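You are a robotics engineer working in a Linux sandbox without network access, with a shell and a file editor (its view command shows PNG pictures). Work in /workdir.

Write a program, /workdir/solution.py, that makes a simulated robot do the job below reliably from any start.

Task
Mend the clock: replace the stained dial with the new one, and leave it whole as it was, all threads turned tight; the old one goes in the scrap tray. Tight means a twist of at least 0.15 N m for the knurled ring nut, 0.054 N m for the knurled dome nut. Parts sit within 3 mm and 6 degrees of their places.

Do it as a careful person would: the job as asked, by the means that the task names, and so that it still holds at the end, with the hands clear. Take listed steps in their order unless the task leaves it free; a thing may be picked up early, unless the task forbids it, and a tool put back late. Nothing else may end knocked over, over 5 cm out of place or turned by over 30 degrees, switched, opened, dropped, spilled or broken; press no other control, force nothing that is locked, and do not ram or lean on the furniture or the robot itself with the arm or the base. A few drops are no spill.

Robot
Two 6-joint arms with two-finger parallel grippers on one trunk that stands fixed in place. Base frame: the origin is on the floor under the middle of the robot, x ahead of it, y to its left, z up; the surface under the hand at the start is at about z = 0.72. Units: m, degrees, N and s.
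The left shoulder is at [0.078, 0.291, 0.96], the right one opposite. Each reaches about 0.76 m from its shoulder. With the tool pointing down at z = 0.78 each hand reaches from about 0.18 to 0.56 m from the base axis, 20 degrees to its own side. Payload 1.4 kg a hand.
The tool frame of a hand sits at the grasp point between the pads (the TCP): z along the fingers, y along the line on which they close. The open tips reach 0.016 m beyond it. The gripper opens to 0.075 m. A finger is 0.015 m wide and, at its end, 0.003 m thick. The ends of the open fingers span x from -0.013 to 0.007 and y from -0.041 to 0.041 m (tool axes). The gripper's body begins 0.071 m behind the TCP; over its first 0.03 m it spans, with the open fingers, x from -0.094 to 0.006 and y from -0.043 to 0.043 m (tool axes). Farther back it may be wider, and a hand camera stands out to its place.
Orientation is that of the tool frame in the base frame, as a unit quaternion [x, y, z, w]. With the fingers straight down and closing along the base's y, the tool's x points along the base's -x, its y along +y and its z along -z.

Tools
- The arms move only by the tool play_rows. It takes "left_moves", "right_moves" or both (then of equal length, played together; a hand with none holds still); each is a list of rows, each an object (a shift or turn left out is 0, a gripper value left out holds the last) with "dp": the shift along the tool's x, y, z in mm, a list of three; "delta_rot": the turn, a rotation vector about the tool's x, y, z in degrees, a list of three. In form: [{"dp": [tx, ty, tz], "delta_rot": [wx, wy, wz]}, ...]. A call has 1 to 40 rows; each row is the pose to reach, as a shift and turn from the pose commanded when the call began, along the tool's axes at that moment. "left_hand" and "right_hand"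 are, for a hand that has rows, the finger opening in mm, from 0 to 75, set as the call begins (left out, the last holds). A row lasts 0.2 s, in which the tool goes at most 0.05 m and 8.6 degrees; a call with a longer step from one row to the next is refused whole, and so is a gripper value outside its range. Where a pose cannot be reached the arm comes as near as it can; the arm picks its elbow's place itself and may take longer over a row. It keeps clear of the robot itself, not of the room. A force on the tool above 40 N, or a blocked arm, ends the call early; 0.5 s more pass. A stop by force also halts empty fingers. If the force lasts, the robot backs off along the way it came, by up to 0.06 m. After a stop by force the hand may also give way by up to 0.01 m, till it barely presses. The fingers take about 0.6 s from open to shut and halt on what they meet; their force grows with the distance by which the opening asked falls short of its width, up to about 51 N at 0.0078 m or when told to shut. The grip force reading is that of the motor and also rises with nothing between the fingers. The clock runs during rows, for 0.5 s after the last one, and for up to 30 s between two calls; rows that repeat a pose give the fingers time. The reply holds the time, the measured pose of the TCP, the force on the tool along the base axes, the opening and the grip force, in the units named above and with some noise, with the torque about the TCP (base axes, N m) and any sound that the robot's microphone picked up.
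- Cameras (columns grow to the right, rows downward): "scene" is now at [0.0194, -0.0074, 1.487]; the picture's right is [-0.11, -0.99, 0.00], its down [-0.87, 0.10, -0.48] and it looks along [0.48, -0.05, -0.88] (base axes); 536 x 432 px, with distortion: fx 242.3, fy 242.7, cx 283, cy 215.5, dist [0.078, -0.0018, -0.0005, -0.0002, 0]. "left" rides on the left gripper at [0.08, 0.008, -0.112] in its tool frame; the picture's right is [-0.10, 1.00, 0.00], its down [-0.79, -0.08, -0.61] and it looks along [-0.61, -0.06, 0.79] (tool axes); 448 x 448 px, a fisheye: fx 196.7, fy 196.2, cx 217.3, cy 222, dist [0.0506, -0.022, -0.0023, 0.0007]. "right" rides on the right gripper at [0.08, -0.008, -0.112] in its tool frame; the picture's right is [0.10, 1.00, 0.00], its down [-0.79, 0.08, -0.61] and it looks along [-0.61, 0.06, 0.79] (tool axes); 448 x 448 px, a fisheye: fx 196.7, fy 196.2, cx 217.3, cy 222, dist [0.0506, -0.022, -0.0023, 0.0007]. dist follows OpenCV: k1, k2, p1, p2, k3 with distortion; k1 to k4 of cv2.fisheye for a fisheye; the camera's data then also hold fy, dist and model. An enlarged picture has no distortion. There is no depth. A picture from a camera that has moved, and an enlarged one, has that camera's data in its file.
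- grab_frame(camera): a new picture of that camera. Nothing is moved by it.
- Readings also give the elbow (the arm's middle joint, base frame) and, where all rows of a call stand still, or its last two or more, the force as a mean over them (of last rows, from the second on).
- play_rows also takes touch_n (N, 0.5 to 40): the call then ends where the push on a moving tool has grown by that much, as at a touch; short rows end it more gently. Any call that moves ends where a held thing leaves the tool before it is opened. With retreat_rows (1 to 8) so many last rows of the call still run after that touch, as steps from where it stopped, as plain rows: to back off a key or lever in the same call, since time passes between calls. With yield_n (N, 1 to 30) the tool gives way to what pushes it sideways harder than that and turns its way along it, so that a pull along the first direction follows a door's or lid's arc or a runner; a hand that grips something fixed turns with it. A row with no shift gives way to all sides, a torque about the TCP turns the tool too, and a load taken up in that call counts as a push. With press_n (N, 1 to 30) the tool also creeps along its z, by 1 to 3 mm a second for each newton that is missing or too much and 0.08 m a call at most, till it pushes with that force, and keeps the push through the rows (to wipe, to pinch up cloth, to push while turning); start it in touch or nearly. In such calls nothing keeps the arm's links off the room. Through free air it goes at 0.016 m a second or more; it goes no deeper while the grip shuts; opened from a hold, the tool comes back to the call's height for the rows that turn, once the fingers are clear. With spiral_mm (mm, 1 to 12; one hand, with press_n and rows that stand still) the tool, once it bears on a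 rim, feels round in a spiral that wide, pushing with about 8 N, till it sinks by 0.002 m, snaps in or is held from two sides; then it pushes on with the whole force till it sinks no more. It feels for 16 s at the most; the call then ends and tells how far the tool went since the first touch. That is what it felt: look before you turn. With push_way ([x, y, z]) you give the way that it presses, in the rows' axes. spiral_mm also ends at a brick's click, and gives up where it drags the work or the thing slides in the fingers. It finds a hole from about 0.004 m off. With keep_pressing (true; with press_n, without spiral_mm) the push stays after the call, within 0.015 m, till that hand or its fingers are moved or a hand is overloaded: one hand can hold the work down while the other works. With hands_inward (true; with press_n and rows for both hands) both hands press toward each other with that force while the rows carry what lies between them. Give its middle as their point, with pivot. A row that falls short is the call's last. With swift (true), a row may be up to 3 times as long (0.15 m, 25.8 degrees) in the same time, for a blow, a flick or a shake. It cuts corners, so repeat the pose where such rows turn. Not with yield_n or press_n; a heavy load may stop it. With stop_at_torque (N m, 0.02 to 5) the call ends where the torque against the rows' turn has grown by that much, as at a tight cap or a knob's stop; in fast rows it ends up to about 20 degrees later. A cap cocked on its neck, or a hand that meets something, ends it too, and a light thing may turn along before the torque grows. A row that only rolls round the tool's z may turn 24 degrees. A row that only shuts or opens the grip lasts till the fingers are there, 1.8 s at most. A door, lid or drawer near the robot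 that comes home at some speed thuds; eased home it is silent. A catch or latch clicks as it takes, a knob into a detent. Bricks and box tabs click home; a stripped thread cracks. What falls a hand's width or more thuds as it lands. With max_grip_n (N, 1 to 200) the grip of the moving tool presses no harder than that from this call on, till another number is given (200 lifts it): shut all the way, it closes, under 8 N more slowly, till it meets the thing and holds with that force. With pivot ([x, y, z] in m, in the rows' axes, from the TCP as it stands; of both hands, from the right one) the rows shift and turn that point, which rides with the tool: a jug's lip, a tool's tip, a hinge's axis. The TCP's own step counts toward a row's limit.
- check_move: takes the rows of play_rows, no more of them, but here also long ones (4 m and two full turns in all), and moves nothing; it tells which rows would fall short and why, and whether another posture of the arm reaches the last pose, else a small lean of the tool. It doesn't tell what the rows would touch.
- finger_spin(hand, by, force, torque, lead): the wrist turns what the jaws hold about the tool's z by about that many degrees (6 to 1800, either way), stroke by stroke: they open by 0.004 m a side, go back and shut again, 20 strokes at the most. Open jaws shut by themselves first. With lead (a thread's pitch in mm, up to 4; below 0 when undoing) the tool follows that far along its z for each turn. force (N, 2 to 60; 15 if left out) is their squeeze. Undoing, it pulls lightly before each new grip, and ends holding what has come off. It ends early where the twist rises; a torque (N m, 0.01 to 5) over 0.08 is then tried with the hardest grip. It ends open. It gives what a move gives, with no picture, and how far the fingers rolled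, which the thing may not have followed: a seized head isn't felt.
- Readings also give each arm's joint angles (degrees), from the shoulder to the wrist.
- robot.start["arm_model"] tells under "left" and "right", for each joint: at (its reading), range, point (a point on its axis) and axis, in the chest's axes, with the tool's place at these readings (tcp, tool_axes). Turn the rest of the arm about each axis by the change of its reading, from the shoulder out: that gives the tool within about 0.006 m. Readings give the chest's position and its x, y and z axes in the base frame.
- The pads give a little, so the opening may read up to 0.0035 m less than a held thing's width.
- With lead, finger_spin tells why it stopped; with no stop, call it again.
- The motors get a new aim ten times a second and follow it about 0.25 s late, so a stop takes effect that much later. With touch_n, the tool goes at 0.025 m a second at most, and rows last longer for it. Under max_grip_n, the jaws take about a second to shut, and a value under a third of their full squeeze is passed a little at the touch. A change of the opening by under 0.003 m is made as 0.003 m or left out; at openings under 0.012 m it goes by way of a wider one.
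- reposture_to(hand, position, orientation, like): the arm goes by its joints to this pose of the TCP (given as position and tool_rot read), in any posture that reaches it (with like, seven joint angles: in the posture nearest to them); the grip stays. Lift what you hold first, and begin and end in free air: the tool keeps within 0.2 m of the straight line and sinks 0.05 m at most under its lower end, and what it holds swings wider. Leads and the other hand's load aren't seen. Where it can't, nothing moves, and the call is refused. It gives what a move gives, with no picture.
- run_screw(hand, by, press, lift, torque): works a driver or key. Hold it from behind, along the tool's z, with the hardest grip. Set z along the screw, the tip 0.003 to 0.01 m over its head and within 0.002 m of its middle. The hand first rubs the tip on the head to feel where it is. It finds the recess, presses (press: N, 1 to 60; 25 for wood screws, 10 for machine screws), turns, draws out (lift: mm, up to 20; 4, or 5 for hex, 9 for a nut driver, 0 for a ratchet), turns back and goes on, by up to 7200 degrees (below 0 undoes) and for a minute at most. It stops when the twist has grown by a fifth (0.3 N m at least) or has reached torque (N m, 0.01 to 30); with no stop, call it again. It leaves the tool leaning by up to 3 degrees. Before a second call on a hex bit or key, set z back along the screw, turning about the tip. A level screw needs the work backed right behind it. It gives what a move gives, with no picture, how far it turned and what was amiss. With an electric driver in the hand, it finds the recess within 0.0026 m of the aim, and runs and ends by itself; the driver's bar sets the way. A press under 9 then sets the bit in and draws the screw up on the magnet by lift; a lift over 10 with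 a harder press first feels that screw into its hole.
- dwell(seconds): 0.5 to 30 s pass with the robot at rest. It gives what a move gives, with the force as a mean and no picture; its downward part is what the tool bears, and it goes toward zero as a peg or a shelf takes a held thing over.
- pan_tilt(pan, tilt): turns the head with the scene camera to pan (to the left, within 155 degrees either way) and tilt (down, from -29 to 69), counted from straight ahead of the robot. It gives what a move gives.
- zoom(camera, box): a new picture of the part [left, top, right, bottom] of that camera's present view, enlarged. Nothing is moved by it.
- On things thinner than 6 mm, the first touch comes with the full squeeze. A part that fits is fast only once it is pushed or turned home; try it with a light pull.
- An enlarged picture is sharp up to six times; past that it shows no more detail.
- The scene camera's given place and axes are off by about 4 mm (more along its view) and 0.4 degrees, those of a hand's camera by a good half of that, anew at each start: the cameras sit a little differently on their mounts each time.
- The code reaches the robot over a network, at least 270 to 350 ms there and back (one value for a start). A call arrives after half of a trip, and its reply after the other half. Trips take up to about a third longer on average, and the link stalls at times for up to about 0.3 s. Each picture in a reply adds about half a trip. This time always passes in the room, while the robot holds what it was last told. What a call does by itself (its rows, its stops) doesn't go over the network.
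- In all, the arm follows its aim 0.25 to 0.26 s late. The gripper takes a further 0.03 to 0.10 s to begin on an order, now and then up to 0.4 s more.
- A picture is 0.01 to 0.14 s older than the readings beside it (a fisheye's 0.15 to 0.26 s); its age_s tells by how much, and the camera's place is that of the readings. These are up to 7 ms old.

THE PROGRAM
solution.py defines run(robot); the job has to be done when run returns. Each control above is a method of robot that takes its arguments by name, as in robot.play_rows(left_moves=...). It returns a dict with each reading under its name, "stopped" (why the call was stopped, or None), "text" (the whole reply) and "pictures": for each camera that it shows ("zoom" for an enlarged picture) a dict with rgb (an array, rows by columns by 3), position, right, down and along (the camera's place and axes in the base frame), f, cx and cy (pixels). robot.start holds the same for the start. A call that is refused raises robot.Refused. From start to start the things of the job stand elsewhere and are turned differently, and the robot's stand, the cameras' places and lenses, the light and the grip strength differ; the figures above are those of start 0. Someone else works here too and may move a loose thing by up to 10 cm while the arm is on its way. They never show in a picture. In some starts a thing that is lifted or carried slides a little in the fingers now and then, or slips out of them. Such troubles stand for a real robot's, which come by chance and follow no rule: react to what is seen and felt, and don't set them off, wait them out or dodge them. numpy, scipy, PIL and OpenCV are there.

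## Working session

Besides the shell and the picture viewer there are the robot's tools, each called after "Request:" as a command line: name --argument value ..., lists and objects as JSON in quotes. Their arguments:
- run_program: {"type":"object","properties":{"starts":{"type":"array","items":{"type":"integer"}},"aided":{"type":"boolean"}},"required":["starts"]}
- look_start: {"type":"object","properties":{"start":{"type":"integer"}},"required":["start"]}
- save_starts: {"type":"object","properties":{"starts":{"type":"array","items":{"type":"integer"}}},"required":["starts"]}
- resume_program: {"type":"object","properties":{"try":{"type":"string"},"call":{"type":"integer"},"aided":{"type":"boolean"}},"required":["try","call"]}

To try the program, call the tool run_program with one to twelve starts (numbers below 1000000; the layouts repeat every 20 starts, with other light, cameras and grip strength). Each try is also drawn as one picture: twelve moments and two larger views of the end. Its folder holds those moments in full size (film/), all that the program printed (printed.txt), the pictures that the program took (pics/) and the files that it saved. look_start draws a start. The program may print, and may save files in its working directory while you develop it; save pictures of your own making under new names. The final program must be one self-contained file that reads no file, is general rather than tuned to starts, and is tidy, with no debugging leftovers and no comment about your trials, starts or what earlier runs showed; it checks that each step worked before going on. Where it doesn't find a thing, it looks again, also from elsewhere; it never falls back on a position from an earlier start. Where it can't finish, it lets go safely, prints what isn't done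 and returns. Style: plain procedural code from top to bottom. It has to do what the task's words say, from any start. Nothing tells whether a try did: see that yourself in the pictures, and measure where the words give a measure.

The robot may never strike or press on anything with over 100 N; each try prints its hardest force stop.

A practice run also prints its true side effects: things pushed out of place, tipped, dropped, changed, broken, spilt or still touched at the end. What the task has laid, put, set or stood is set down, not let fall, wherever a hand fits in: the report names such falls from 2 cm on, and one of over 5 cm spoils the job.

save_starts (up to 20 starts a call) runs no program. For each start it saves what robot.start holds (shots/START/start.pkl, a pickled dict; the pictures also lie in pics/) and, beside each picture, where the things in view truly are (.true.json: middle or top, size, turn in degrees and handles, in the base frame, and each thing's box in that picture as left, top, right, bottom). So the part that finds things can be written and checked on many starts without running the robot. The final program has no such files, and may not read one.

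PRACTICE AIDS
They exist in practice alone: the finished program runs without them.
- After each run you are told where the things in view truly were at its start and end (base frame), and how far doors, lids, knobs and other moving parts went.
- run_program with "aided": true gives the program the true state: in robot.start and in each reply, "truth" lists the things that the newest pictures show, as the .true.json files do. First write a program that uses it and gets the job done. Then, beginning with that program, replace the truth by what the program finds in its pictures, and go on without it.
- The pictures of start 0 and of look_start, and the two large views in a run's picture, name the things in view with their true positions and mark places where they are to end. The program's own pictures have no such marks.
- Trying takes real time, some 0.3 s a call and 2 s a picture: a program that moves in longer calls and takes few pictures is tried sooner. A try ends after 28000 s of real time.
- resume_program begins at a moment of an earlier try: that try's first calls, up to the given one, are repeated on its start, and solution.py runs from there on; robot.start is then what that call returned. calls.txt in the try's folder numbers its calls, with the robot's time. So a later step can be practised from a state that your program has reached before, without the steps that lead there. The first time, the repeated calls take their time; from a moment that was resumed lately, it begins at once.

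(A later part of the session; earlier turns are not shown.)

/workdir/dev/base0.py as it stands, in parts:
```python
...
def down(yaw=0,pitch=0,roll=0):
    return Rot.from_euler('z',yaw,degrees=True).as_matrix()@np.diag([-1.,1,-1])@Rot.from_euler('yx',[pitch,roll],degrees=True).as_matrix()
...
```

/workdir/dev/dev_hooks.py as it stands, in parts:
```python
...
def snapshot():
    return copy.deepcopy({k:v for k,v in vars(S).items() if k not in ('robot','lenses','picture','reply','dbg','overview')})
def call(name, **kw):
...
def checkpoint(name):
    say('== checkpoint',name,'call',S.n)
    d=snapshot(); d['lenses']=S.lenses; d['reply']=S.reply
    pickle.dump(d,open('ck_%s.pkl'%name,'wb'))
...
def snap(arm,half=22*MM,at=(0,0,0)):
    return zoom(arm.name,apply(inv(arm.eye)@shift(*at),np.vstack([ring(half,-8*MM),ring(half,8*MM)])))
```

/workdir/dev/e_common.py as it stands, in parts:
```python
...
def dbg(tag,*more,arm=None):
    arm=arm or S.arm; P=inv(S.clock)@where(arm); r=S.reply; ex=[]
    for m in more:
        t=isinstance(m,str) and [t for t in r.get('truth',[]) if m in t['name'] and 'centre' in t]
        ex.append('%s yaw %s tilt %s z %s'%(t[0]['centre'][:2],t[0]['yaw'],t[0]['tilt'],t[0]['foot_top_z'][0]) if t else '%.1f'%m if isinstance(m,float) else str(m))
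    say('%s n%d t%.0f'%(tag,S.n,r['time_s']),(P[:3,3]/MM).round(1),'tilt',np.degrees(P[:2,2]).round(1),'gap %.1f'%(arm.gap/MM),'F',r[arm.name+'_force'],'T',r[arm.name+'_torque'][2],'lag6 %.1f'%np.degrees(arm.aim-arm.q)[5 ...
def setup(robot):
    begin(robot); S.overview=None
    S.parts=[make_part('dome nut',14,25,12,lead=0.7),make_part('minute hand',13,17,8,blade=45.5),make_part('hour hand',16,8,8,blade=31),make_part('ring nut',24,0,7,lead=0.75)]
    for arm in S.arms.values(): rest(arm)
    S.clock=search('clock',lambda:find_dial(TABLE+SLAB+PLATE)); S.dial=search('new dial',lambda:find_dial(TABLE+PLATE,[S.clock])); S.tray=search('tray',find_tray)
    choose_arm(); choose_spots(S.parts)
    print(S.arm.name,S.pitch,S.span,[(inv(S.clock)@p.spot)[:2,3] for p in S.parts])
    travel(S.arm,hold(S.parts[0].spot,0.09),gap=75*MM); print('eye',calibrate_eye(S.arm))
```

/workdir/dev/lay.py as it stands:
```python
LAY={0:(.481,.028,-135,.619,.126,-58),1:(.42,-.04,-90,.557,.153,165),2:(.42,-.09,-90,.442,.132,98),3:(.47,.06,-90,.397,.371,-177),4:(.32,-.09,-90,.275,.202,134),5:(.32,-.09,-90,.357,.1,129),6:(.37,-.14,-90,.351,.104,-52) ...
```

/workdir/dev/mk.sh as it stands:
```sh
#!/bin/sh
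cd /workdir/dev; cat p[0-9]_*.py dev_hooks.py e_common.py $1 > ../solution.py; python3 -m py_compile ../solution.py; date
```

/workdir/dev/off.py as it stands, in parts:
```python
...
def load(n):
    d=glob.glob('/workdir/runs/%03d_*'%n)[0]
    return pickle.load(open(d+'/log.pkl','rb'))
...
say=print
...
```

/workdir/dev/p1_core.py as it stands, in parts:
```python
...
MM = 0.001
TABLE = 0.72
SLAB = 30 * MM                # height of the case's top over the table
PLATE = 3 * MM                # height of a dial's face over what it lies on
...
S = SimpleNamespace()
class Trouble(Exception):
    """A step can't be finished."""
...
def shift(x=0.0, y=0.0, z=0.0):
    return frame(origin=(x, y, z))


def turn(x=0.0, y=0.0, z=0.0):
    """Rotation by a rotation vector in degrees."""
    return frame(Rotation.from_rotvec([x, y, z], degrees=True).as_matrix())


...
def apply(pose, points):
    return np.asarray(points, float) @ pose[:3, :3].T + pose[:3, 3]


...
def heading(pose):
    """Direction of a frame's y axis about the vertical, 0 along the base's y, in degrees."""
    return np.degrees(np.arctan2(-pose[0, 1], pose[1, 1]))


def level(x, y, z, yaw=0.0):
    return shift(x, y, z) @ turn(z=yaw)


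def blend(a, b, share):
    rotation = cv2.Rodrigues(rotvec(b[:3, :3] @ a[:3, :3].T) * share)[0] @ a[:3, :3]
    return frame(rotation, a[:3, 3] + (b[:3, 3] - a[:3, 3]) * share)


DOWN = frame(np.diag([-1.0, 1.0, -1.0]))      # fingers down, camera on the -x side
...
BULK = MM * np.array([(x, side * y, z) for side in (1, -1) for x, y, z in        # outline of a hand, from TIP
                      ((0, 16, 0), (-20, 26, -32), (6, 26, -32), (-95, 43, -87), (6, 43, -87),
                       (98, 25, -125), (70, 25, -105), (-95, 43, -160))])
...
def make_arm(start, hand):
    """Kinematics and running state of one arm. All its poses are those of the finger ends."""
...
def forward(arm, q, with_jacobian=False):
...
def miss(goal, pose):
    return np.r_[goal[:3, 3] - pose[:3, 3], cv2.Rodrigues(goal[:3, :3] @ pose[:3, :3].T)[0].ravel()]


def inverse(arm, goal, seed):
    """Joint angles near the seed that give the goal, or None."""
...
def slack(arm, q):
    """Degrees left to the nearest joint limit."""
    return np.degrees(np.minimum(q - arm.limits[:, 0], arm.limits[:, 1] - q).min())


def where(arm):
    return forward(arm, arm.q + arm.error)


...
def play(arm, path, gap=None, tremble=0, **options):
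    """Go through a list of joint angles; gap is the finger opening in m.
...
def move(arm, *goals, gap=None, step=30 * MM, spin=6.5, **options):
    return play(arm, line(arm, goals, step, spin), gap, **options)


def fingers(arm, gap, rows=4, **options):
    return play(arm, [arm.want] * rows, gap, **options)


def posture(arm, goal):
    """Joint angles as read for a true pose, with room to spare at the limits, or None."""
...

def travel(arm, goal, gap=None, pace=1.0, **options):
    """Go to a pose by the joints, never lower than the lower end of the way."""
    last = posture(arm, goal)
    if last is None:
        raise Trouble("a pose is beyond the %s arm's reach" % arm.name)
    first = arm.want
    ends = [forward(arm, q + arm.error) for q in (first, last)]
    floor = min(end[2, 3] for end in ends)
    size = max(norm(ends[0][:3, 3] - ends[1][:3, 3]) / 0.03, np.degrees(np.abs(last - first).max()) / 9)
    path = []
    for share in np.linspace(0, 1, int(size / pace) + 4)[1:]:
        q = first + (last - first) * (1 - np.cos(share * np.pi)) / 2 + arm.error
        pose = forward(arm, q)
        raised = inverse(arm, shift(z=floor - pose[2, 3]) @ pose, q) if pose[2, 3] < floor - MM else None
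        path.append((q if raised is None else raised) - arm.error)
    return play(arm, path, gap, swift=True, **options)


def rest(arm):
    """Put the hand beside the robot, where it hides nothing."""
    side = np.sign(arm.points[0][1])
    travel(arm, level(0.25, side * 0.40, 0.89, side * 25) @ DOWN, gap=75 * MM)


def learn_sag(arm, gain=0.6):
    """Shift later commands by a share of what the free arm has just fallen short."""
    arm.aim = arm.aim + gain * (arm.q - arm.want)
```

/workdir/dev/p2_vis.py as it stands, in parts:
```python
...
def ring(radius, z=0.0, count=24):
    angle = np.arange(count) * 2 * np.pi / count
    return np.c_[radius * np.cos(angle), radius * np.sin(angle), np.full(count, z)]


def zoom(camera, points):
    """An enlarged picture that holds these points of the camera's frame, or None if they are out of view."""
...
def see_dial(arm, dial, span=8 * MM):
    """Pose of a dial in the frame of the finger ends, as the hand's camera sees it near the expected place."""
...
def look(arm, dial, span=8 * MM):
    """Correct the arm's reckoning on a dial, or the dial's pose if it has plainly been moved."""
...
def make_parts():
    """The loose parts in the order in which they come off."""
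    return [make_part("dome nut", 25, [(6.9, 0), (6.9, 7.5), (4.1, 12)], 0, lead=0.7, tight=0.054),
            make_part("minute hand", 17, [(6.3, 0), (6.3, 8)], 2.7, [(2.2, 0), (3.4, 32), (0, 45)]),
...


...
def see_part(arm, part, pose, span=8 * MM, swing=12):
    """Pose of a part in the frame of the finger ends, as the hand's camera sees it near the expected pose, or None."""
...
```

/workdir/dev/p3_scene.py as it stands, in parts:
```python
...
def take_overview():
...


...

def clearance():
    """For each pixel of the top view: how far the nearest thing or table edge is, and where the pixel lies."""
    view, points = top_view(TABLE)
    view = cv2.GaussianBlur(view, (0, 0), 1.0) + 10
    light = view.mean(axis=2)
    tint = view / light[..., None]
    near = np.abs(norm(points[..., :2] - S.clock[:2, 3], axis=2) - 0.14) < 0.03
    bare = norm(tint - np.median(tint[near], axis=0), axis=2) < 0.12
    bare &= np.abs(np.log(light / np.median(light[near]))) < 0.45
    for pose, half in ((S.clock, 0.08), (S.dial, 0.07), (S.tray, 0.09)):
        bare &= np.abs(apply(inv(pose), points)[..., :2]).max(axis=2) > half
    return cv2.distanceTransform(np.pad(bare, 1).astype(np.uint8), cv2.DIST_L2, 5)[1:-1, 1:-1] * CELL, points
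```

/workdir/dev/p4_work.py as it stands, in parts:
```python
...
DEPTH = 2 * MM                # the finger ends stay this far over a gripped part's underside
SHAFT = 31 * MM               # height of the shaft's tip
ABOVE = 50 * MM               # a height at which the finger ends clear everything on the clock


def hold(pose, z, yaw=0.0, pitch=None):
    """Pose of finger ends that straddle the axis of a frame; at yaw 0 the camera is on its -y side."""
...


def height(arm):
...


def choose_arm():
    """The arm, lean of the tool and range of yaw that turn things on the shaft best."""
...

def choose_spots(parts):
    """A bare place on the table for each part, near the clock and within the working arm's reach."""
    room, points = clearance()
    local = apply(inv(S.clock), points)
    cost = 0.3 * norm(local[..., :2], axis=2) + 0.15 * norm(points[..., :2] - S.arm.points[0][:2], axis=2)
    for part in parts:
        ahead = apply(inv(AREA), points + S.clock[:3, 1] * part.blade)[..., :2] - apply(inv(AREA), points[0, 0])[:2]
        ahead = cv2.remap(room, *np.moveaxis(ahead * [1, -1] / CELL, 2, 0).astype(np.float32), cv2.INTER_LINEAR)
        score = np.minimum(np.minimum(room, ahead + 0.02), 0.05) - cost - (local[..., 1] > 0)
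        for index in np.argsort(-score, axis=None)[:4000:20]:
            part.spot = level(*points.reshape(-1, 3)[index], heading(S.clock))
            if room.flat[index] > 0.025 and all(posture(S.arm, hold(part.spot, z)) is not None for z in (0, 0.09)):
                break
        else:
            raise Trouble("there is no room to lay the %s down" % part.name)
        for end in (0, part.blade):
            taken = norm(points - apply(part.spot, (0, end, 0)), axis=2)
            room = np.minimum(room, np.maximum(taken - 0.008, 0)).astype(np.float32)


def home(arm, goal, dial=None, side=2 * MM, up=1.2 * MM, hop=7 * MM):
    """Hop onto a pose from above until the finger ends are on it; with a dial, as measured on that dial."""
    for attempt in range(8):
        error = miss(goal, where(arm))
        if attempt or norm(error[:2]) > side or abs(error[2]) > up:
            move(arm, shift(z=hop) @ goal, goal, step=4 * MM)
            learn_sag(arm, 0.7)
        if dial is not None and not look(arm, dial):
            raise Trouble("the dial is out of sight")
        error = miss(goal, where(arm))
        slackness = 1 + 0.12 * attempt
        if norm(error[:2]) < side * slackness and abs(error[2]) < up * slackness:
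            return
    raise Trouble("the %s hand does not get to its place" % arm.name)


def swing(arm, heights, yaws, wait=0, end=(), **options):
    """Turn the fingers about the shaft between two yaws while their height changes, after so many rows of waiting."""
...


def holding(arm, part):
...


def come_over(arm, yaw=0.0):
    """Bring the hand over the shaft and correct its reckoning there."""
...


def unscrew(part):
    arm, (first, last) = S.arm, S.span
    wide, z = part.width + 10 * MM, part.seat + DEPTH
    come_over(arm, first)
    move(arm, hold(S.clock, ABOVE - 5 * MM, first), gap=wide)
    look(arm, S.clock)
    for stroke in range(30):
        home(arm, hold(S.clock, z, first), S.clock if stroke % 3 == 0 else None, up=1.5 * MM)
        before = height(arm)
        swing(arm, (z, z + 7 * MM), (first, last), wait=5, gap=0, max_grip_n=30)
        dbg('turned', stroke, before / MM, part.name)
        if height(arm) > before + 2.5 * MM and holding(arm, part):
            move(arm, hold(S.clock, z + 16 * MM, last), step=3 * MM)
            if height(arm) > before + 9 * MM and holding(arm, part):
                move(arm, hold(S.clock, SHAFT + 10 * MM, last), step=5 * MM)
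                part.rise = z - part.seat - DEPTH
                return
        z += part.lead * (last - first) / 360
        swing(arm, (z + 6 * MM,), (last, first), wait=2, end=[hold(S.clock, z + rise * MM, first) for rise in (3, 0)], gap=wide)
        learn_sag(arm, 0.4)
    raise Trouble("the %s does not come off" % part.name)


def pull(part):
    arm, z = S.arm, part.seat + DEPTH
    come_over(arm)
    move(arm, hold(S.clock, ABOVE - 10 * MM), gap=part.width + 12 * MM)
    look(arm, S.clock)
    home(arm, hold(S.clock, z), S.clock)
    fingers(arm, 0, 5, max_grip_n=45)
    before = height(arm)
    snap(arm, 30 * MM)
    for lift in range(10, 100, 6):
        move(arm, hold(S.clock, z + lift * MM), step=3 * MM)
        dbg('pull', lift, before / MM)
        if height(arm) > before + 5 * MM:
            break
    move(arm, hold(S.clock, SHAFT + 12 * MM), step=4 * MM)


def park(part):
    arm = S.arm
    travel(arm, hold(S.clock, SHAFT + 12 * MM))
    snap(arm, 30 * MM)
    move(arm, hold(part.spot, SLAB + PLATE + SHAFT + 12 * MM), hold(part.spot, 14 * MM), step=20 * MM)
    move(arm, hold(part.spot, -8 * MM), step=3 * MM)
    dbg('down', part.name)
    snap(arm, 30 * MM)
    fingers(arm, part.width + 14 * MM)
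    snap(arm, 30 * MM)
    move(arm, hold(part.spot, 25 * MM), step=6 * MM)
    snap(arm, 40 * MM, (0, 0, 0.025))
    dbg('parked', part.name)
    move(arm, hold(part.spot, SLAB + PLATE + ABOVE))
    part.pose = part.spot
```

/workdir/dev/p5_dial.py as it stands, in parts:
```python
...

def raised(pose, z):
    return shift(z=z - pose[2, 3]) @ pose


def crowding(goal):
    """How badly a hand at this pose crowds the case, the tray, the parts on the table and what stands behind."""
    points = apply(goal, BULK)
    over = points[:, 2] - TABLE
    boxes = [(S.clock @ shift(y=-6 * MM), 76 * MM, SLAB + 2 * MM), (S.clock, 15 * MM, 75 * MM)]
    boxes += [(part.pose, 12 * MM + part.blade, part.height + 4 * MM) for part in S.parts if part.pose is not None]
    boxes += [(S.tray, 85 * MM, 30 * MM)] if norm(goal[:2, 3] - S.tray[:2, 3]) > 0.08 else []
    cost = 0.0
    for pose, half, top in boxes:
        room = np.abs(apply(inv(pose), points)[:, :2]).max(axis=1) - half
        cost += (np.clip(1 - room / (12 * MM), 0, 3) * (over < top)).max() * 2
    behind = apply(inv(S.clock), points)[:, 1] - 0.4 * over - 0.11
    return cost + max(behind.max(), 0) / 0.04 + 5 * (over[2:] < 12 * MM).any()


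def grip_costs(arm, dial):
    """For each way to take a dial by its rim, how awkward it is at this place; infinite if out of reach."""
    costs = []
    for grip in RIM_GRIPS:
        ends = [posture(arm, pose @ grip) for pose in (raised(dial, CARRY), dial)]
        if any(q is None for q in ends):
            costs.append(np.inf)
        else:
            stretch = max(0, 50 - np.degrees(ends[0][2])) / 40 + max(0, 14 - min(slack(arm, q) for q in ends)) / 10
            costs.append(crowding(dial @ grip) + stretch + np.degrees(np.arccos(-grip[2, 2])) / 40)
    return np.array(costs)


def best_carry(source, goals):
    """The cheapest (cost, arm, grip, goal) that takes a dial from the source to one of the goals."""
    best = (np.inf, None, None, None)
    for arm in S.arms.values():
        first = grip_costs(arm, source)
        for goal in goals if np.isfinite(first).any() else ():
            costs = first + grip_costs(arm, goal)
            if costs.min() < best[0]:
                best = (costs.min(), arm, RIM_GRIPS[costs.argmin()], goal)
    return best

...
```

```bash
cd /workdir/dev; python3 - <<'EOF'
s=open('p1_core.py').read()
a=s.index('def travel('); b=s.index('def rest(')
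s=s[:a]+'''def travel(arm, goal, gap=None, pace=1.0, load=np.eye(4), **options):
    """Go to a pose by the joints, never lower than the lower end of the way; a load, given in the hand, stays level."""
    last = posture(arm, goal)
    if last is None:
        raise Trouble("a pose is beyond the %s arm's reach" % arm.name)
    first = arm.want
    ends = [forward(arm, q + arm.error) @ load for q in (first, last)]
    floor = min(end[2, 3] for end in ends)
    size = max(norm(ends[0][:3, 3] - ends[1][:3, 3]) / 0.03, np.degrees(np.abs(last - first).max()) / 9)
    path = []
    for share in np.linspace(0, 1, int(size / pace) + 4)[1:-1]:
        q = first + (last - first) * (1 - np.cos(share * np.pi)) / 2 + arm.error
        pose = forward(arm, q) @ load
        if pose[2, 2] > 0:
            pose = level(*pose[:3, 3], heading(pose))
        better = inverse(arm, raised(pose, max(floor, pose[2, 3])) @ inv(load), q)
        path.append((q if better is None or slack(arm, better - arm.error) < 2 else better) - arm.error)
    return play(arm, path + [last], gap, swift=True, **options)


'''+s[b:]
s=s.replace('''def blend(a, b, share):''','''def raised(pose, z):
    return shift(z=z - pose[2, 3]) @ pose


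def blend(a, b, share):''')
s=s.replace('''    side = np.sign(arm.points[0][1])
    travel(arm, level(0.25, side * 0.40, 0.89, side * 25) @ DOWN, gap=75 * MM)
''','''    side = np.sign(arm.points[0][1])
    goal = level(0.25, side * 0.40, 0.89, side * 25) @ DOWN
    if norm(miss(goal, where(arm))[:3]) > 0.04:
        travel(arm, goal, gap=75 * MM)


def make_way(arm):
    for other in S.arms.values():
        if other is not arm:
            rest(other)


def twisting(arm):
    """The torque about the tool's own axis, without its sign."""
    return abs(np.dot(S.reply[arm.name + "_torque"], forward(arm, arm.q)[:3, 2]))
''')
open('p1_core.py','w').write(s)

s=open('p4_work.py').read()
a=s.index('def choose_spots('); b=s.index('def home(')
s=s[:a]+'''def crowding(goal):
    """How badly a hand at this pose crowds the case, the tray, the parts on the table and what stands behind."""
    points = apply(goal, BULK)
    over = points[:, 2] - TABLE
    boxes = [(S.clock @ shift(y=-6 * MM), 76 * MM, SLAB + 2 * MM), (S.clock, 15 * MM, 75 * MM)]
    boxes += [(part.pose, 12 * MM + part.blade, part.height + 4 * MM) for part in S.parts if part.pose is not None]
    boxes += [(S.tray, 85 * MM, 30 * MM)] if norm(goal[:2, 3] - S.tray[:2, 3]) > 0.08 else []
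    cost = 0.0
    for pose, half, top in boxes:
        room = np.abs(apply(inv(pose), points)[:, :2]).max(axis=1) - half
        cost += (np.clip(1 - room / (12 * MM), 0, 3) * (over < top)).max() * 2
    behind = apply(inv(S.clock), points)[:, 1] - 0.4 * over - 0.11
    return cost + max(behind.max(), 0) / 0.04 + 5 * (over[BULK[:, 2] < 0] < 12 * MM).any()


def choose_spots(parts):
    """A bare place on the table for each part, near the clock and within the working arm's reach."""
    room, points = clearance()
    local = apply(inv(S.clock), points)
    cost = 0.3 * norm(local[..., :2], axis=2) + 0.15 * norm(points[..., :2] - S.arm.points[0][:2], axis=2)
    cost += (local[..., 1] > 0.05) + 0.3 * np.maximum(0.28 - points[..., 0], 0)
    for part in parts:
        order = np.argsort(cost - np.minimum(room, 0.05), axis=None)[:6000:15]
        spots = (level(*points.reshape(-1, 3)[index], heading(S.clock) + yaw)
                 for index in order if room.flat[index] > 0.028 for yaw in (0, 45, -45, 90, -90))
        for spot in spots:
            tip = norm(points - apply(spot, (0, part.blade, 0)), axis=2)
            if room.flat[tip.argmin()] > 0.018 and crowding(hold(spot, 0)) < 0.1 and all(
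                    posture(S.arm, hold(spot @ shift(y=y), z)) is not None for y, z in ((-0.012, 0), (0.012, 0.09))):
                break
        else:
            raise Trouble("there is no room to lay the %s down" % part.name)
        part.spot = spot
        taken = np.minimum(tip, norm(points - spot[:3, 3], axis=2) - part.width / 2)
        room = np.minimum(room, np.maximum(taken - 0.004, 0))


'''+s[b:]
a=s.index('def unscrew('); b=s.index('def pull(')
s=s[:a]+'''def loosen(arm, part, wide):
    """Break a nut loose with the hardest grip and a slow turn."""
    z, first = part.seat + DEPTH, S.span[0]
    for _ in range(5):
        home(arm, hold(S.clock, z, first), S.clock, side=1.2 * MM, up=1 * MM)
        fingers(arm, 0, 6, max_grip_n=200)
        if holding(arm, part):
            move(arm, hold(S.clock, z, first + 45), spin=3)
        free = holding(arm, part) and twisting(arm) < 0.11
        dbg('loosen', part.name)
        swing(arm, (z + 6 * MM,), (first + 45, first), wait=3, gap=wide)
        if free:
            return
    raise Trouble("the %s does not loosen" % part.name)


def unscrew(part):
    arm, (first, last) = S.arm, S.span
    wide, z = part.width + 8 * MM, part.seat + DEPTH
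    come_over(arm, first)
    move(arm, hold(S.clock, ABOVE - 5 * MM, first), gap=wide)
    look(arm, S.clock)
    loosen(arm, part, wide)
    for stroke in range(30):
        home(arm, hold(S.clock, z, first), S.clock if stroke % 3 == 0 else None, up=1.5 * MM)
        before = height(arm)
        swing(arm, (z, z + 7 * MM), (first, last), wait=5, gap=0, max_grip_n=30)
        dbg('turned', stroke, before / MM, part.name)
        if height(arm) > before + 4.2 * MM and holding(arm, part):
            move(arm, hold(S.clock, z + 16 * MM, last), step=3 * MM)
            if height(arm) > before + 8 * MM and holding(arm, part):
                move(arm, hold(S.clock, SHAFT + 12 * MM, last), step=5 * MM)
                return
        if holding(arm, part):
            z = min(z + part.lead * (last - first) / 360, part.seat + DEPTH + 6 * part.lead)
        swing(arm, (z + 6 * MM,), (last, first), wait=2, end=[hold(S.clock, z + rise * MM, first) for rise in (3, 0)], gap=wide)
        learn_sag(arm, 0.4)
    raise Trouble("the %s does not come off" % part.name)


'''+s[b:]
a=s.index('def park(')
s=s[:a]+'''def park(part):
    arm = S.arm
    travel(arm, raised(hold(part.spot, 0), CARRY))
    move(arm, hold(part.spot, 14 * MM), step=20 * MM)
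    move(arm, hold(part.spot, -8 * MM), step=3 * MM)
    dbg('down', part.name)
    fingers(arm, part.width + 14 * MM)
    move(arm, hold(part.spot, 25 * MM), step=6 * MM)
    seen = see_part(arm, part, part.spot)
    dbg('parked', part.name)
    part.pose = part.spot
    move(arm, raised(hold(part.spot, 0), CARRY))
'''
s=s.replace('''ABOVE = 50 * MM               # a height at which the finger ends clear everything on the clock
''','''ABOVE = 50 * MM               # a height at which the finger ends clear everything on the clock
CARRY = TABLE + SLAB + PLATE + SHAFT + 14 * MM      # base z at which a thing is carried clear of the shaft
''')
s=s.replace("    snap(arm, 30 * MM)\n    for lift","    for lift")
open('p4_work.py','w').write(s)

s=open('p5_dial.py').read()
a=s.index('CARRY ='); b=s.index('def grip_costs(')
s=s[:a]+'\n\n'+s[b:]
s+='''

def take_dial(arm, dial, grip):
    """Lift a dial by its rim; gives its pose in the hand, or None."""
    make_way(arm)
    travel(arm, raised(dial, CARRY) @ grip, gap=22 * MM)
    if not look(arm, dial, 20 * MM):
        return None
    move(arm, shift(z=18 * MM) @ dial @ grip, step=15 * MM)
    look(arm, dial)
    home(arm, shift(z=1 * MM) @ dial @ grip, dial, side=2.5 * MM, up=1.5 * MM)
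    fingers(arm, 0, 6, max_grip_n=40)
    dbg('dial gripped', 'stained dial', 'new dial', arm=arm)
    move(arm, shift(z=14 * MM) @ dial @ grip, step=3 * MM)
    dbg('dial lifted', 'stained dial', 'new dial', arm=arm)
    move(arm, raised(dial, CARRY) @ grip, step=8 * MM)
    held = see_dial(arm, where(arm) @ inv(grip))
    dbg('dial up', 'stained dial', 'new dial', None if held is None else (miss(held @ grip, np.eye(4)) * [1e3, 1e3, 1e3, 57.3, 57.3, 57.3]).round(1), arm=arm)
    return held


def lay_dial(arm, held, goal):
    """Carry the held dial to a level place and set it down."""
    travel(arm, raised(goal, CARRY) @ inv(held), pace=0.6, load=held)
    dbg('dial carried', 'stained dial', 'new dial', arm=arm)
    move(arm, shift(z=14 * MM) @ goal @ inv(held), step=15 * MM)
    move(arm, shift(z=-8 * MM) @ goal @ inv(held), step=3 * MM)
    dbg('dial down', 'stained dial', 'new dial', arm=arm)
    fingers(arm, 14 * MM)
    move(arm, shift(z=20 * MM) @ goal @ inv(held), raised(goal, CARRY) @ inv(held), step=10 * MM)
    dbg('dial laid', 'stained dial', 'new dial', arm=arm)


def scrap_dial():
    goals = [S.tray @ level(0, 0, PLATE, yaw) for yaw in (0, 90, 180, 270)]
    cost, arm, grip, goal = best_carry(S.clock, goals)
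    say('scrap', cost, arm.name, grip[:3, 3], grip[:3, 2])
    held = take_dial(arm, S.clock, grip)
    lay_dial(arm, held, goal @ shift(*(-0.1 * grip[:2, 3])))
    say('in tray', see_dial(arm, goal) is not None)


def choose_stopover():
    """A bare place and a turn at which to lay the new dial down, so that another grip brings it to the clock."""
    room, points = clearance(S.dial)
    worth = np.minimum(room, 0.09) - 0.1 * norm(points[..., :2] - (0.38, 0.15), axis=2)
    worth[apply(inv(S.clock), points)[..., 1] > 0.08] = -1
    best = (np.inf, None)
    for _ in range(5):
        index = np.unravel_index(worth.argmax(), worth.shape)
        for yaw in range(0, 360, 45) if room[index] > 0.07 else ():
            stop = level(*points[index][:2], TABLE + PLATE, heading(S.clock) + yaw)
            edge = apply(inv(stop), points)[..., :2]
            if room[np.abs(edge).max(axis=2) < 0.056].min() > 0.012:
                cost = best_carry(stop, [S.clock])[0]
                cost += best_carry(S.dial, [stop])[0] if cost < best[0] else 0
                best = (cost, stop) if cost < best[0] else best
        worth[norm(points - points[index], axis=2) < 0.06] = -1
    return best
'''
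open('p5_dial.py','w').write(s)

s=open('p3_scene.py').read()
s=s.replace('''def clearance():
    """For each pixel of the top view: how far the nearest thing or table edge is, and where the pixel lies."""''','''def clearance(lifted=None):
    """For each pixel of the top view: how far the nearest thing or table edge is, and where the pixel lies."""''')
s=s.replace('''    for pose, half in ((S.clock, 0.08), (S.dial, 0.07), (S.tray, 0.09)):
        bare &= np.abs(apply(inv(pose), points)[..., :2]).max(axis=2) > half
''','''    for pose, half in ((S.dial, 0.07), (S.clock, 0.08), (S.tray, 0.09)):
        under = np.abs(apply(inv(pose), points)[..., :2]).max(axis=2) < half
        bare[under] = pose is lifted
''')
open('p3_scene.py','w').write(s)
s=open('e_common.py').read()
import re
s=re.sub(r"    S.parts=\[.*\n","    S.parts=make_parts()\n",s)
s=s.replace("r[arm.name+'_torque'][2],","'%.2f'%twisting(arm),")
s=s.replace("    travel(S.arm,hold(S.parts[0].spot,0.09),gap=75*MM)","    S.first=S.overview\n    travel(S.arm,hold(S.parts[0].spot,0.09),gap=75*MM)")
open('e_common.py','w').write(s)
s=open('dev_hooks.py').read()
s=s.replace("'dbg','overview')","'dbg','overview','first')").replace("d['reply']=S.reply","d['reply']=S.reply; d['first']=getattr(S,'first',None)")
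open('dev_hooks.py','w').write(s)
EOF
cat > t_plan.py <<'EOF'
import sys,time; sys.path.insert(0,'/workdir/dev')
from off import *
from lay import LAY
for k in map(int,sys.argv[1:]):
    st=pickle.load(open(f'/workdir/shots/{k}/start.pkl','rb'))
    S.arms={h:make_arm(st,h) for h in ('left','right')}; S.parts=make_parts()
    cx,cy,cyaw,dx,dy,dyaw=LAY[k]
    S.clock=level(cx,cy,.753,cyaw); S.dial=level(dx,dy,.723,dyaw); S.tray=S.clock@level(.26,.07,-.029)
    t=time.time(); choose_arm()
    f=lambda c:(round(c[0],1),c[1] and c[1].name,c[2] is not None and round(np.degrees(np.arccos(-c[2][2,2]))))
    print(k,S.arm.name,S.pitch,S.span,'scrap',f(best_carry(S.clock,[S.tray@level(0,0,PLATE,y) for y in (0,90,180,270)])),'new',f(best_carry(S.dial,[S.clock])),'%.1fs'%(time.time()-t))
EOF
python3 t_plan.py $(seq 0 19)
```

```text
0 left 8 (-96, 120) scrap (np.float64(0.0), 'right', 0) new (np.float64(1.2), 'left', 24) 2.1s
1 right 0 (-72, 144) scrap (np.float64(0.0), 'right', 0) new (np.float64(1.3), 'left', 24) 1.7s
2 right 0 (-78, 138) scrap (np.float64(0.0), 'right', 0) new (inf, None, False) 1.8s
3 left 0 (-138, 78) scrap (np.float64(0.6), 'right', 12) new (np.float64(0.0), 'left', 0) 1.4s
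4 right 0 (-72, 150) scrap (np.float64(0.0), 'right', 0) new (np.float64(0.0), 'left', 0) 0.8s
5 right 0 (-72, 150) scrap (np.float64(0.0), 'right', 0) new (np.float64(0.0), 'right', 0) 1.3s
6 right 0 (-84, 138) scrap (np.float64(0.0), 'right', 0) new (np.float64(0.0), 'right', 0) 1.0s
7 right 0 (-72, 144) scrap (np.float64(0.0), 'right', 0) new (np.float64(0.0), 'left', 0) 1.1s
8 right 0 (-72, 144) scrap (np.float64(0.0), 'right', 0) new (np.float64(0.6), 'left', 0) 2.0s
9 right 0 (-72, 144) scrap (np.float64(0.0), 'right', 0) new (np.float64(0.0), 'left', 0) 1.2s
10 left 8 (-96, 120) scrap (np.float64(0.0), 'right', 0) new (inf, None, False) 2.0s
11 right 0 (-72, 144) scrap (np.float64(0.0), 'right', 0) new (np.float64(0.0), 'left', 0) 1.1s
12 right 0 (-72, 144) scrap (np.float64(0.0), 'right', 0) new (inf, None, False) 1.6s
13 right 0 (-72, 144) scrap (np.float64(0.0), 'right', 0) new (inf, None, False) 2.0s
14 right 0 (-90, 132) scrap (np.float64(0.0), 'right', 0) new (inf, None, False) 2.5s
15 right 0 (-72, 144) scrap (np.float64(0.0), 'right', 0) new (np.float64(1.2), 'left', 24) 1.6s
16 right 0 (-78, 144) scrap (np.float64(0.0), 'right', 0) new (np.float64(2.8), 'right', 24) 0.9s
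17 left 0 (-138, 78) scrap (np.float64(0.6), 'right', 12) new (np.float64(0.9), 'left', 0) 2.0s
18 right 4 (-78, 138) scrap (np.float64(0.0), 'right', 0) new (np.float64(0.1), 'right', 0) 2.1s
19 right 0 (-78, 144) scrap (np.float64(0.0), 'right', 0) new (np.float64(0.4), 'right', 0) 1.1s
```

```bash
cd /workdir/dev; cat > e14.py <<'EOF'
def main(robot):
    setup(robot)
    for p in S.parts:
        checkpoint(p.name.split()[0])
        (unscrew if p.lead else pull)(p); park(p)
    checkpoint('scrap')
    scrap_dial()
    checkpoint('bare')
    make_way(S.arm); travel(S.arm,hold(S.clock,0.06)); snap(S.arm,75*MM,(0,0,0.06)); snap(S.arm,25*MM,(0,0,0.05))
    for a in S.arms.values(): rest(a)
    take_overview(); zoom('scene',apply(inv(S.head)@S.clock,ring(0.11)))
    cost,arm,grip,goal=best_carry(S.dial,[S.clock])
    if cost>2:
        c2,stop=choose_stopover(); say('stopover',cost,c2,None if stop is None else (stop[:2,3],heading(stop)))
        if c2<cost+1.5:
            _,arm,grip,_=best_carry(S.dial,[stop]); lay_dial(arm,take_dial(arm,S.dial,grip),stop); S.dial=stop
            cost,arm,grip,goal=best_carry(S.dial,[S.clock])
    checkpoint('new')
    say('new',cost,arm.name,grip[:3,3],grip[:3,2])
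    held=take_dial(arm,S.dial,grip); S.held=held; S.carrier=arm.name
    checkpoint('held')
    travel(arm,raised(S.clock,CARRY+0.02)@inv(held),pace=0.6,load=held)
    for z in (0.02,0.0):
        move(arm,raised(S.clock,CARRY+z)@inv(held))
        zoom(arm.name,apply(inv(where(arm)@arm.eye)@S.clock,ring(0.11))); dbg('hover','new dial','case',arm=arm)
EOF
./mk.sh e14.py
```

```text
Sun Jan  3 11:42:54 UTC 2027
```

Request:
run_program --starts '[0,2,5,14]' --aided true

```text
start 0: the program ran to its end; ended at 523 s after 225 calls; force stops 0; side effects: clock face new is still touched; picture: runs/018_start0/film.png
truly, at the start (base frame, m): new dial middle [0.619, 0.126, 0.727], turned -58.0 degrees; knurled ring nut middle [0.481, 0.028, 0.757], turned -135.0 degrees; minute hand middle [0.494, 0.015, 0.774], turned -135.0 degrees; stained dial middle [0.481, 0.028, 0.757], turned -135.0 degrees; scrap tray top [0.346, -0.205, 0.724], turned -135.0 degrees; scrap tray middle [0.346, -0.205, 0.734], turned -135.0 degrees; onyx clock case middle [0.477, 0.032, 0.752], turned -135.0 degrees; round gem middle [0.148, -0.304, 0.726], turned -135.0 degrees; square gem middle [0.148, -0.403, 0.726], turned -155.0 degrees
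truly, at the end (base frame, m): new dial middle [0.479, 0.026, 0.81], turned -135.0 degrees; knurled ring nut middle [0.355, -0.036, 0.724], turned -61.0 degrees; hour hand middle [0.435, 0.145, 0.724], turned -136.0 degrees; minute hand middle [0.338, 0.036, 0.724], turned 180.0 degrees; knurled dome nut middle [0.383, 0.104, 0.726], turned -60.0 degrees; stained dial middle [0.353, -0.205, 0.731], turned 134.0 degrees; scrap tray top [0.346, -0.205, 0.724], turned -135.0 degrees; onyx clock case middle [0.476, 0.033, 0.752], turned -135.0 degrees; square gem middle [0.148, -0.403, 0.726], turned -155.0 degrees; round gem middle [0.148, -0.304, 0.726], turned -135.0 degrees; leaflet middle [0.743, -0.093, 0.853], turned -135.0 degrees; scrap tray middle [0.346, -0.205, 0.734], turned -135.0 degrees; necklace setting block middle [-0.043, -0.495, 0.736], turned -135.0 degrees; leaflet middle [0.204, -0.742, 0.853], turned -135.0 degrees; rose attar vial middle [0.817, 0.378, 0.75], turned -123.0 degrees
left 8 (-90, 120) [array([ 0.02, -0.13]), array([ 0.08, -0.13]), array([-0.04, -0.14]), array([ 0.13, -0.05])]
eye True

start 2: the program ran to its end; ended at 539 s after 239 calls; force stops 0; side effects: clock face new is still touched; picture: runs/018_start2/film.png
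truly, at the start (base frame, m): new dial middle [0.442, 0.132, 0.727], turned 98.0 degrees; knurled ring nut middle [0.42, -0.09, 0.757], turned -90.0 degrees; hour hand middle [0.432, -0.09, 0.765], turned -90.0 degrees; minute hand middle [0.439, -0.09, 0.774], turned -90.0 degrees; knurled dome nut middle [0.42, -0.09, 0.784], turned -90.0 degrees; stained dial middle [0.42, -0.09, 0.757], turned -90.0 degrees; scrap tray top [0.49, -0.35, 0.724], turned -90.0 degrees; onyx clock case middle [0.414, -0.09, 0.752], turned -90.0 degrees; scrap tray middle [0.49, -0.35, 0.734], turned -90.0 degrees; rose attar vial middle [0.41, 0.395, 0.75], turned -78.0 degrees; leaflet middle [0.691, 0.013, 0.853], turned -85.0 degrees; round gem middle [0.42, -0.56, 0.726], turned -90.0 degrees; khus attar vial middle [0.36, 0.475, 0.75], turned -55.0 degrees
truly, at the end (base frame, m): new dial middle [0.408, -0.09, 0.798], turned -90.0 degrees; knurled ring nut middle [0.377, -0.215, 0.724], turned 165.0 degrees; hour hand middle [0.297, -0.066, 0.724], turned -45.0 degrees; minute hand middle [0.299, -0.209, 0.724], turned -135.0 degrees; knurled dome nut middle [0.285, -0.137, 0.726], turned -146.0 degrees; stained dial middle [0.499, -0.336, 0.731], turned -90.0 degrees; scrap tray top [0.49, -0.35, 0.724], turned -90.0 degrees; onyx clock case middle [0.414, -0.09, 0.752], turned -90.0 degrees; khus attar vial middle [0.36, 0.475, 0.75], turned -55.0 degrees; rose attar vial middle [0.41, 0.395, 0.75], turned -78.0 degrees; jasmine attar vial middle [0.49, 0.475, 0.75], turned -110.0 degrees; scrap tray middle [0.49, -0.35, 0.734], turned -90.0 degrees; leaflet middle [0.691, 0.013, 0.853], turned -85.0 degrees; attar gift stand middle [0.44, 0.655, 0.732], turned -90.0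 degrees
right 0 (-78, 138) [array([ 0.04, -0.13]), array([ 0.1 , -0.12]), array([-0.02, -0.13]), array([ 0.13, -0.04])]
eye True

start 5: the program ran to its end; ended at 227 s after 96 calls; force stops 3, the hardest at 93 N; side effects: clock case was pushed out of place; picture: runs/018_start5/film.png
truly, at the start (base frame, m): new dial middle [0.357, 0.1, 0.727], turned 129.0 degrees; knurled ring nut middle [0.32, -0.09, 0.757], turned -90.0 degrees; hour hand middle [0.332, -0.09, 0.765], turned -90.0 degrees; minute hand middle [0.339, -0.09, 0.774], turned -90.0 degrees; knurled dome nut middle [0.32, -0.09, 0.784], turned -90.0 degrees; stained dial middle [0.32, -0.09, 0.757], turned -90.0 degrees; scrap tray top [0.39, -0.35, 0.724], turned -90.0 degrees; onyx clock case middle [0.314, -0.09, 0.752], turned -90.0 degrees; scrap tray middle [0.39, -0.35, 0.734], turned -90.0 degrees; leaflet middle [0.628, -0.188, 0.853], turned -87.0 degrees; round gem middle [0.32, -0.56, 0.726], turned -90.0 degrees; rose attar vial middle [0.31, 0.395, 0.75], turned -78.0 degrees; small round gem middle [0.32, -0.63, 0.726], turned -90.0 degrees; drop gem middle [0.248, -0.629, 0.726], turned 60.0 degrees; square gem middle [0.39, -0.63, 0.726], turned -110.0 degrees
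truly, at the end (base frame, m): new dial middle [0.357, 0.1, 0.727], turned 129.0 degrees; knurled ring nut middle [0.238, -0.265, 0.764], turned 4.0 degrees; hour hand middle [0.234, -0.254, 0.773], turned 15.0 degrees; minute hand middle [0.351, -0.213, 0.724], turned -89.0 degrees; knurled dome nut middle [0.296, -0.263, 0.726], turned -4.0 degrees; stained dial middle [0.238, -0.265, 0.764], turned 4.0 degrees; scrap tray top [0.413, -0.375, 0.724], turned -87.0 degrees; rose attar vial middle [0.31, 0.395, 0.75], turned -78.0 degrees; khus attar vial middle [0.26, 0.475, 0.75], turned -55.0 degrees; onyx clock case middle [0.239, -0.271, 0.759], turned 4.0 degrees; jasmine attar vial middle [0.39, 0.475, 0.75], turned -110.0 degrees; scrap tray middle [0.413, -0.375, 0.734], turned -87.0 degrees; leaflet middle [0.628, -0.188, 0.853], turned -87.0 degrees; attar gift stand middle [0.34, 0.655, 0.732], turned -90.0 degrees
right 0 (-72, 150) [array([ 0.13, -0.04]), array([0.12, 0.01]), array([ 0.19, -0.06]), array([ 0.11, -0.08])]
eye True
EXC Trouble('the dial is out of sight')

start 14: the program ran to its end; ended at 228 s after 103 calls; force stops 0; side effects: clock nut on the floor; clock case was pushed out of place; picture: runs/018_start14/film.png
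truly, at the start (base frame, m): new dial middle [0.615, 0.016, 0.727], turned -5.0 degrees; knurled ring nut middle [0.47, -0.14, 0.757], turned -90.0 degrees; stained dial middle [0.47, -0.14, 0.757], turned -90.0 degrees; scrap tray top [0.54, -0.4, 0.724], turned -90.0 degrees; onyx clock case middle [0.464, -0.14, 0.752], turned -90.0 degrees; scrap tray middle [0.54, -0.4, 0.734], turned -90.0 degrees; rose attar vial middle [0.46, 0.345, 0.75], turned -78.0 degrees; round gem middle [0.47, -0.61, 0.726], turned -90.0 degrees
truly, at the end (base frame, m): new dial middle [0.615, 0.016, 0.727], turned -5.0 degrees; knurled ring nut middle [0.34, -0.11, 0.757], turned -90.0 degrees; hour hand middle [0.352, -0.11, 0.765], turned -90.0 degrees; minute hand middle [0.354, -0.245, 0.724], turned -135.0 degrees; stained dial middle [0.34, -0.11, 0.757], turned -90.0 degrees; scrap tray top [0.54, -0.4, 0.724], turned -90.0 degrees; onyx clock case middle [0.334, -0.11, 0.752], turned -90.0 degrees; khus attar vial middle [0.41, 0.425, 0.75], turned -55.0 degrees; rose attar vial middle [0.46, 0.345, 0.75], turned -78.0 degrees; scrap tray middle [0.54, -0.4, 0.734], turned -90.0 degrees; jasmine attar vial middle [0.54, 0.425, 0.75], turned -110.0 degrees; leaflet middle [0.812, -0.172, 0.853], turned -96.0 degrees; attar gift stand middle [0.49, 0.605, 0.732], turned -90.0 degrees
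right 0 (-90, 132) [array([ 0.03, -0.13]), array([ 0.09, -0.13]), array([-0.03, -0.13]), array([ 0.13, -0.04])]
eye True
EXC Trouble('the dial is out of sight')
```

```bash
cd /workdir/runs; echo ---5; grep -v '^turned' 018_start5/dbg.txt | cut -c1-230 | tail -42; echo ---14; grep -v '^turned' 018_start14/dbg.txt | cut -c1-230 | tail -32
```

```text
---5
== checkpoint minute call 57
   look n59 [ 1.4  -1.41  0.45] [ 0.03 -0.2   0.26]
   look n61 [-0.6   0.29 -0.2 ] [ 0.16 -0.   -0.11]
   look n63 [-0.24 -0.08 -0.06] [-0.02  0.04 -0.03]
   [65 play_rows] ['heard: pop']
pull n65 t175 [-0.   0.2 30.8] tilt [ 0.1 -0.1] gap 11.7 F [-0.3, -0.4, -1.9] T 0.00 lag6 0.4 10 17.4
down n69 t183 [125.5  12.7 -34.5] tilt [ 0.4 -0.2] gap 11.7 F [-0.5, -0.2, 8.0] T 0.02 lag6 -0.0 [0.351, -0.213] yaw -89.0 tilt 0 z 0.72
   see minute hand n72 0.64 [ 1.83 -1.19] 0.5
parked n72 t187 [127.8  16.1  -6. ] tilt [ 0.8 -0. ] gap 26.7 F [-1.1, -1.3, -0.8] T 0.03 lag6 0.2 [0.351, -0.213] yaw -89.0 tilt 0 z 0.72
== checkpoint hour call 73
   look n75 [ 0.7  -0.33  0.77] [-0.01 -0.02 -0.07]
   look n77 [-0.19  0.59 -0.32] [ 0.02  0.07 -0.07]
   look n79 [-0.33 -0.29 -0.35] [-0.04 -0.02  0.07]
pull n81 t201 [ 0.9 -0.6 10.7] tilt [ 0.2 -0.1] gap 14.7 F [0.6, 1.3, -8.6] T 0.01 lag6 0.2 10 9.5
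pull n82 t202 [ 0.9 -0.7 11. ] tilt [ 0.2 -0.1] gap 14.7 F [1.3, 0.9, -11.8] T 0.01 lag6 0.2 16 9.5
pull n83 t203 [ 1.1 -0.7 11.2] tilt [ 0.2 -0.1] gap 14.7 F [0.8, 0.6, -12.9] T 0.00 lag6 0.2 22 9.5
pull n84 t204 [ 4.4 -1.2 12.4] tilt [ 1.  -0.2] gap 14.7 F [0.4, 0.5, -15.9] T 0.01 lag6 0.2 28 9.5
pull n85 t206 [ 5.4 -1.9 16.8] tilt [ 1.4 -0.4] gap 14.7 F [-0.4, 0.1, -16.1] T 0.00 lag6 0.2 34 9.5
   [88 play_rows] ['heard: pop', 'stops so far: 1, the hardest at 93 N', 'stopped in row 4 (right hand): the force on the tool passed its limit at 93 N (the readings are from after the stop); the commanded pose is now the me']
   [89 play_rows] ['stops so far: 2, the hardest at 93 N', 'stopped in row 9 (right hand): the force on the tool passed its limit at 46 N (the readings are from after the stop); the commanded pose is now the me']
down n89 t215 [181.4 -81.3  15.4] tilt [-1.4 -4.9] gap 14.7 F [-0.4, 0.5, 6.0] T 0.04 lag6 0.0 [0.235, -0.253] yaw 12.0 tilt 4 z 0.772
   [90 play_rows] ['stops so far: 2, the hardest at 93 N']
   [91 play_rows] ['stops so far: 3, the hardest at 93 N', 'stopped in row 5 (right hand): the force on the tool passed its limit at 48 N (the readings are from after the stop); the commanded pose is now the me']
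   see hour hand n92 0.11 [ 1.08 -5.39] -14.5
parked n92 t218 [182.1 -87.9  16.6] tilt [-0.7 -6.4] gap 29.7 F [-0.8, 1.0, 2.8] T 0.02 lag6 0.0 [0.234, -0.254] yaw 15.0 tilt 6 z 0.768
   [93 play_rows] ['stops so far: 3, the hardest at 93 N']
== checkpoint ring call 93
   [94 play_rows] ['stops so far: 3, the hardest at 93 N']
Traceback (most recent call last):
  File "solution.py", line 1023, in run
    try: main(robot)
         ~~~~^^^^^^^
  File "solution.py", line 1055, in main
    (unscrew if p.lead else pull)(p); park(p)
    ~~~~~~~~~~~~~~~~~~~~~~~~~~~~~^^^
  File "solution.py", line 850, in unscrew
    come_over(arm, first)
    ~~~~~~~~~^^^^^^^^^^^^
  File "solution.py", line 828, in come_over
    raise Trouble("the dial is out of sight")
<run_path>.Trouble: the dial is out of sight

---14
   see minute hand n78 0.66 [ 0.67 -3.15] -0.0
parked n78 t190 [  93.9 -129.4   -7.3] tilt [0.3 0. ] gap 26.9 F [0.0, -0.4, -1.2] T 0.03 lag6 -0.1 [0.354, -0.245] yaw -135.0 tilt 0 z 0.72
== checkpoint hour call 79
   look n81 [-1.4  -1.37  0.15] [-0.14  0.02  0.32]
   look n83 [-0.62  0.86  0.01] [ 0.19  0.06 -0.01]
   look n85 [ 0.36 -0.16  0.1 ] [ 0.01 -0.04  0.01]
pull n87 t204 [ 0.  -1.  10.6] tilt [ 0.3 -0.3] gap 14.7 F [-1.3, -0.8, -7.6] T 0.06 lag6 -0.4 10 9.0
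pull n88 t205 [ 0.  -1.1 10.9] tilt [ 0.2 -0.3] gap 14.7 F [-4.0, -1.3, -9.0] T 0.02 lag6 -0.4 16 9.0
pull n89 t207 [ 0.2 -1.  11.2] tilt [ 0.2 -0.3] gap 14.7 F [-2.8, -0.9, -9.8] T 0.00 lag6 -0.4 22 9.0
pull n90 t208 [ 0.4 -1.1 11.6] tilt [ 0.3 -0.3] gap 14.7 F [-5.1, -2.1, -13.1] T 0.01 lag6 -0.4 28 9.0
pull n91 t209 [ 1.1 -2.4 13.7] tilt [ 0.7 -0.7] gap 14.7 F [-4.5, -2.1, -14.2] T 0.00 lag6 -0.4 34 9.0
pull n92 t210 [ 1.8 -2.7 16.5] tilt [ 0.9 -0.9] gap 14.7 F [-4.4, -0.5, -14.9] T 0.04 lag6 -0.4 40 9.0
   [94 play_rows] ['heard: thud']
   [95 play_rows] ['heard: thud']
down n96 t218 [ -28.5 -132.4    4.3] tilt [ 1.1 -0.8] gap 14.7 F [-1.7, -5.4, 30.7] T 0.06 lag6 0.4 [0.352, -0.11] yaw -90.0 tilt 1 z 0.761
   see hour hand n99 0.17 [-5.87  6.02] 5.5
parked n99 t222 [ -22.7 -132.1    7.4] tilt [ 1.7 -0.9] gap 29.4 F [2.6, -1.8, 7.0] T 0.01 lag6 1.1 [0.352, -0.11] yaw -90.0 tilt 0 z 0.761
== checkpoint ring call 100
Traceback (most recent call last):
  File "solution.py", line 1023, in run
    try: main(robot)
         ~~~~^^^^^^^
  File "solution.py", line 1055, in main
    (unscrew if p.lead else pull)(p); park(p)
    ~~~~~~~~~~~~~~~~~~~~~~~~~~~~~^^^
  File "solution.py", line 850, in unscrew
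    come_over(arm, first)
    ~~~~~~~~~^^^^^^^^^^^^
  File "solution.py", line 828, in come_over
    raise Trouble("the dial is out of sight")
<run_path>.Trouble: the dial is out of sight
```

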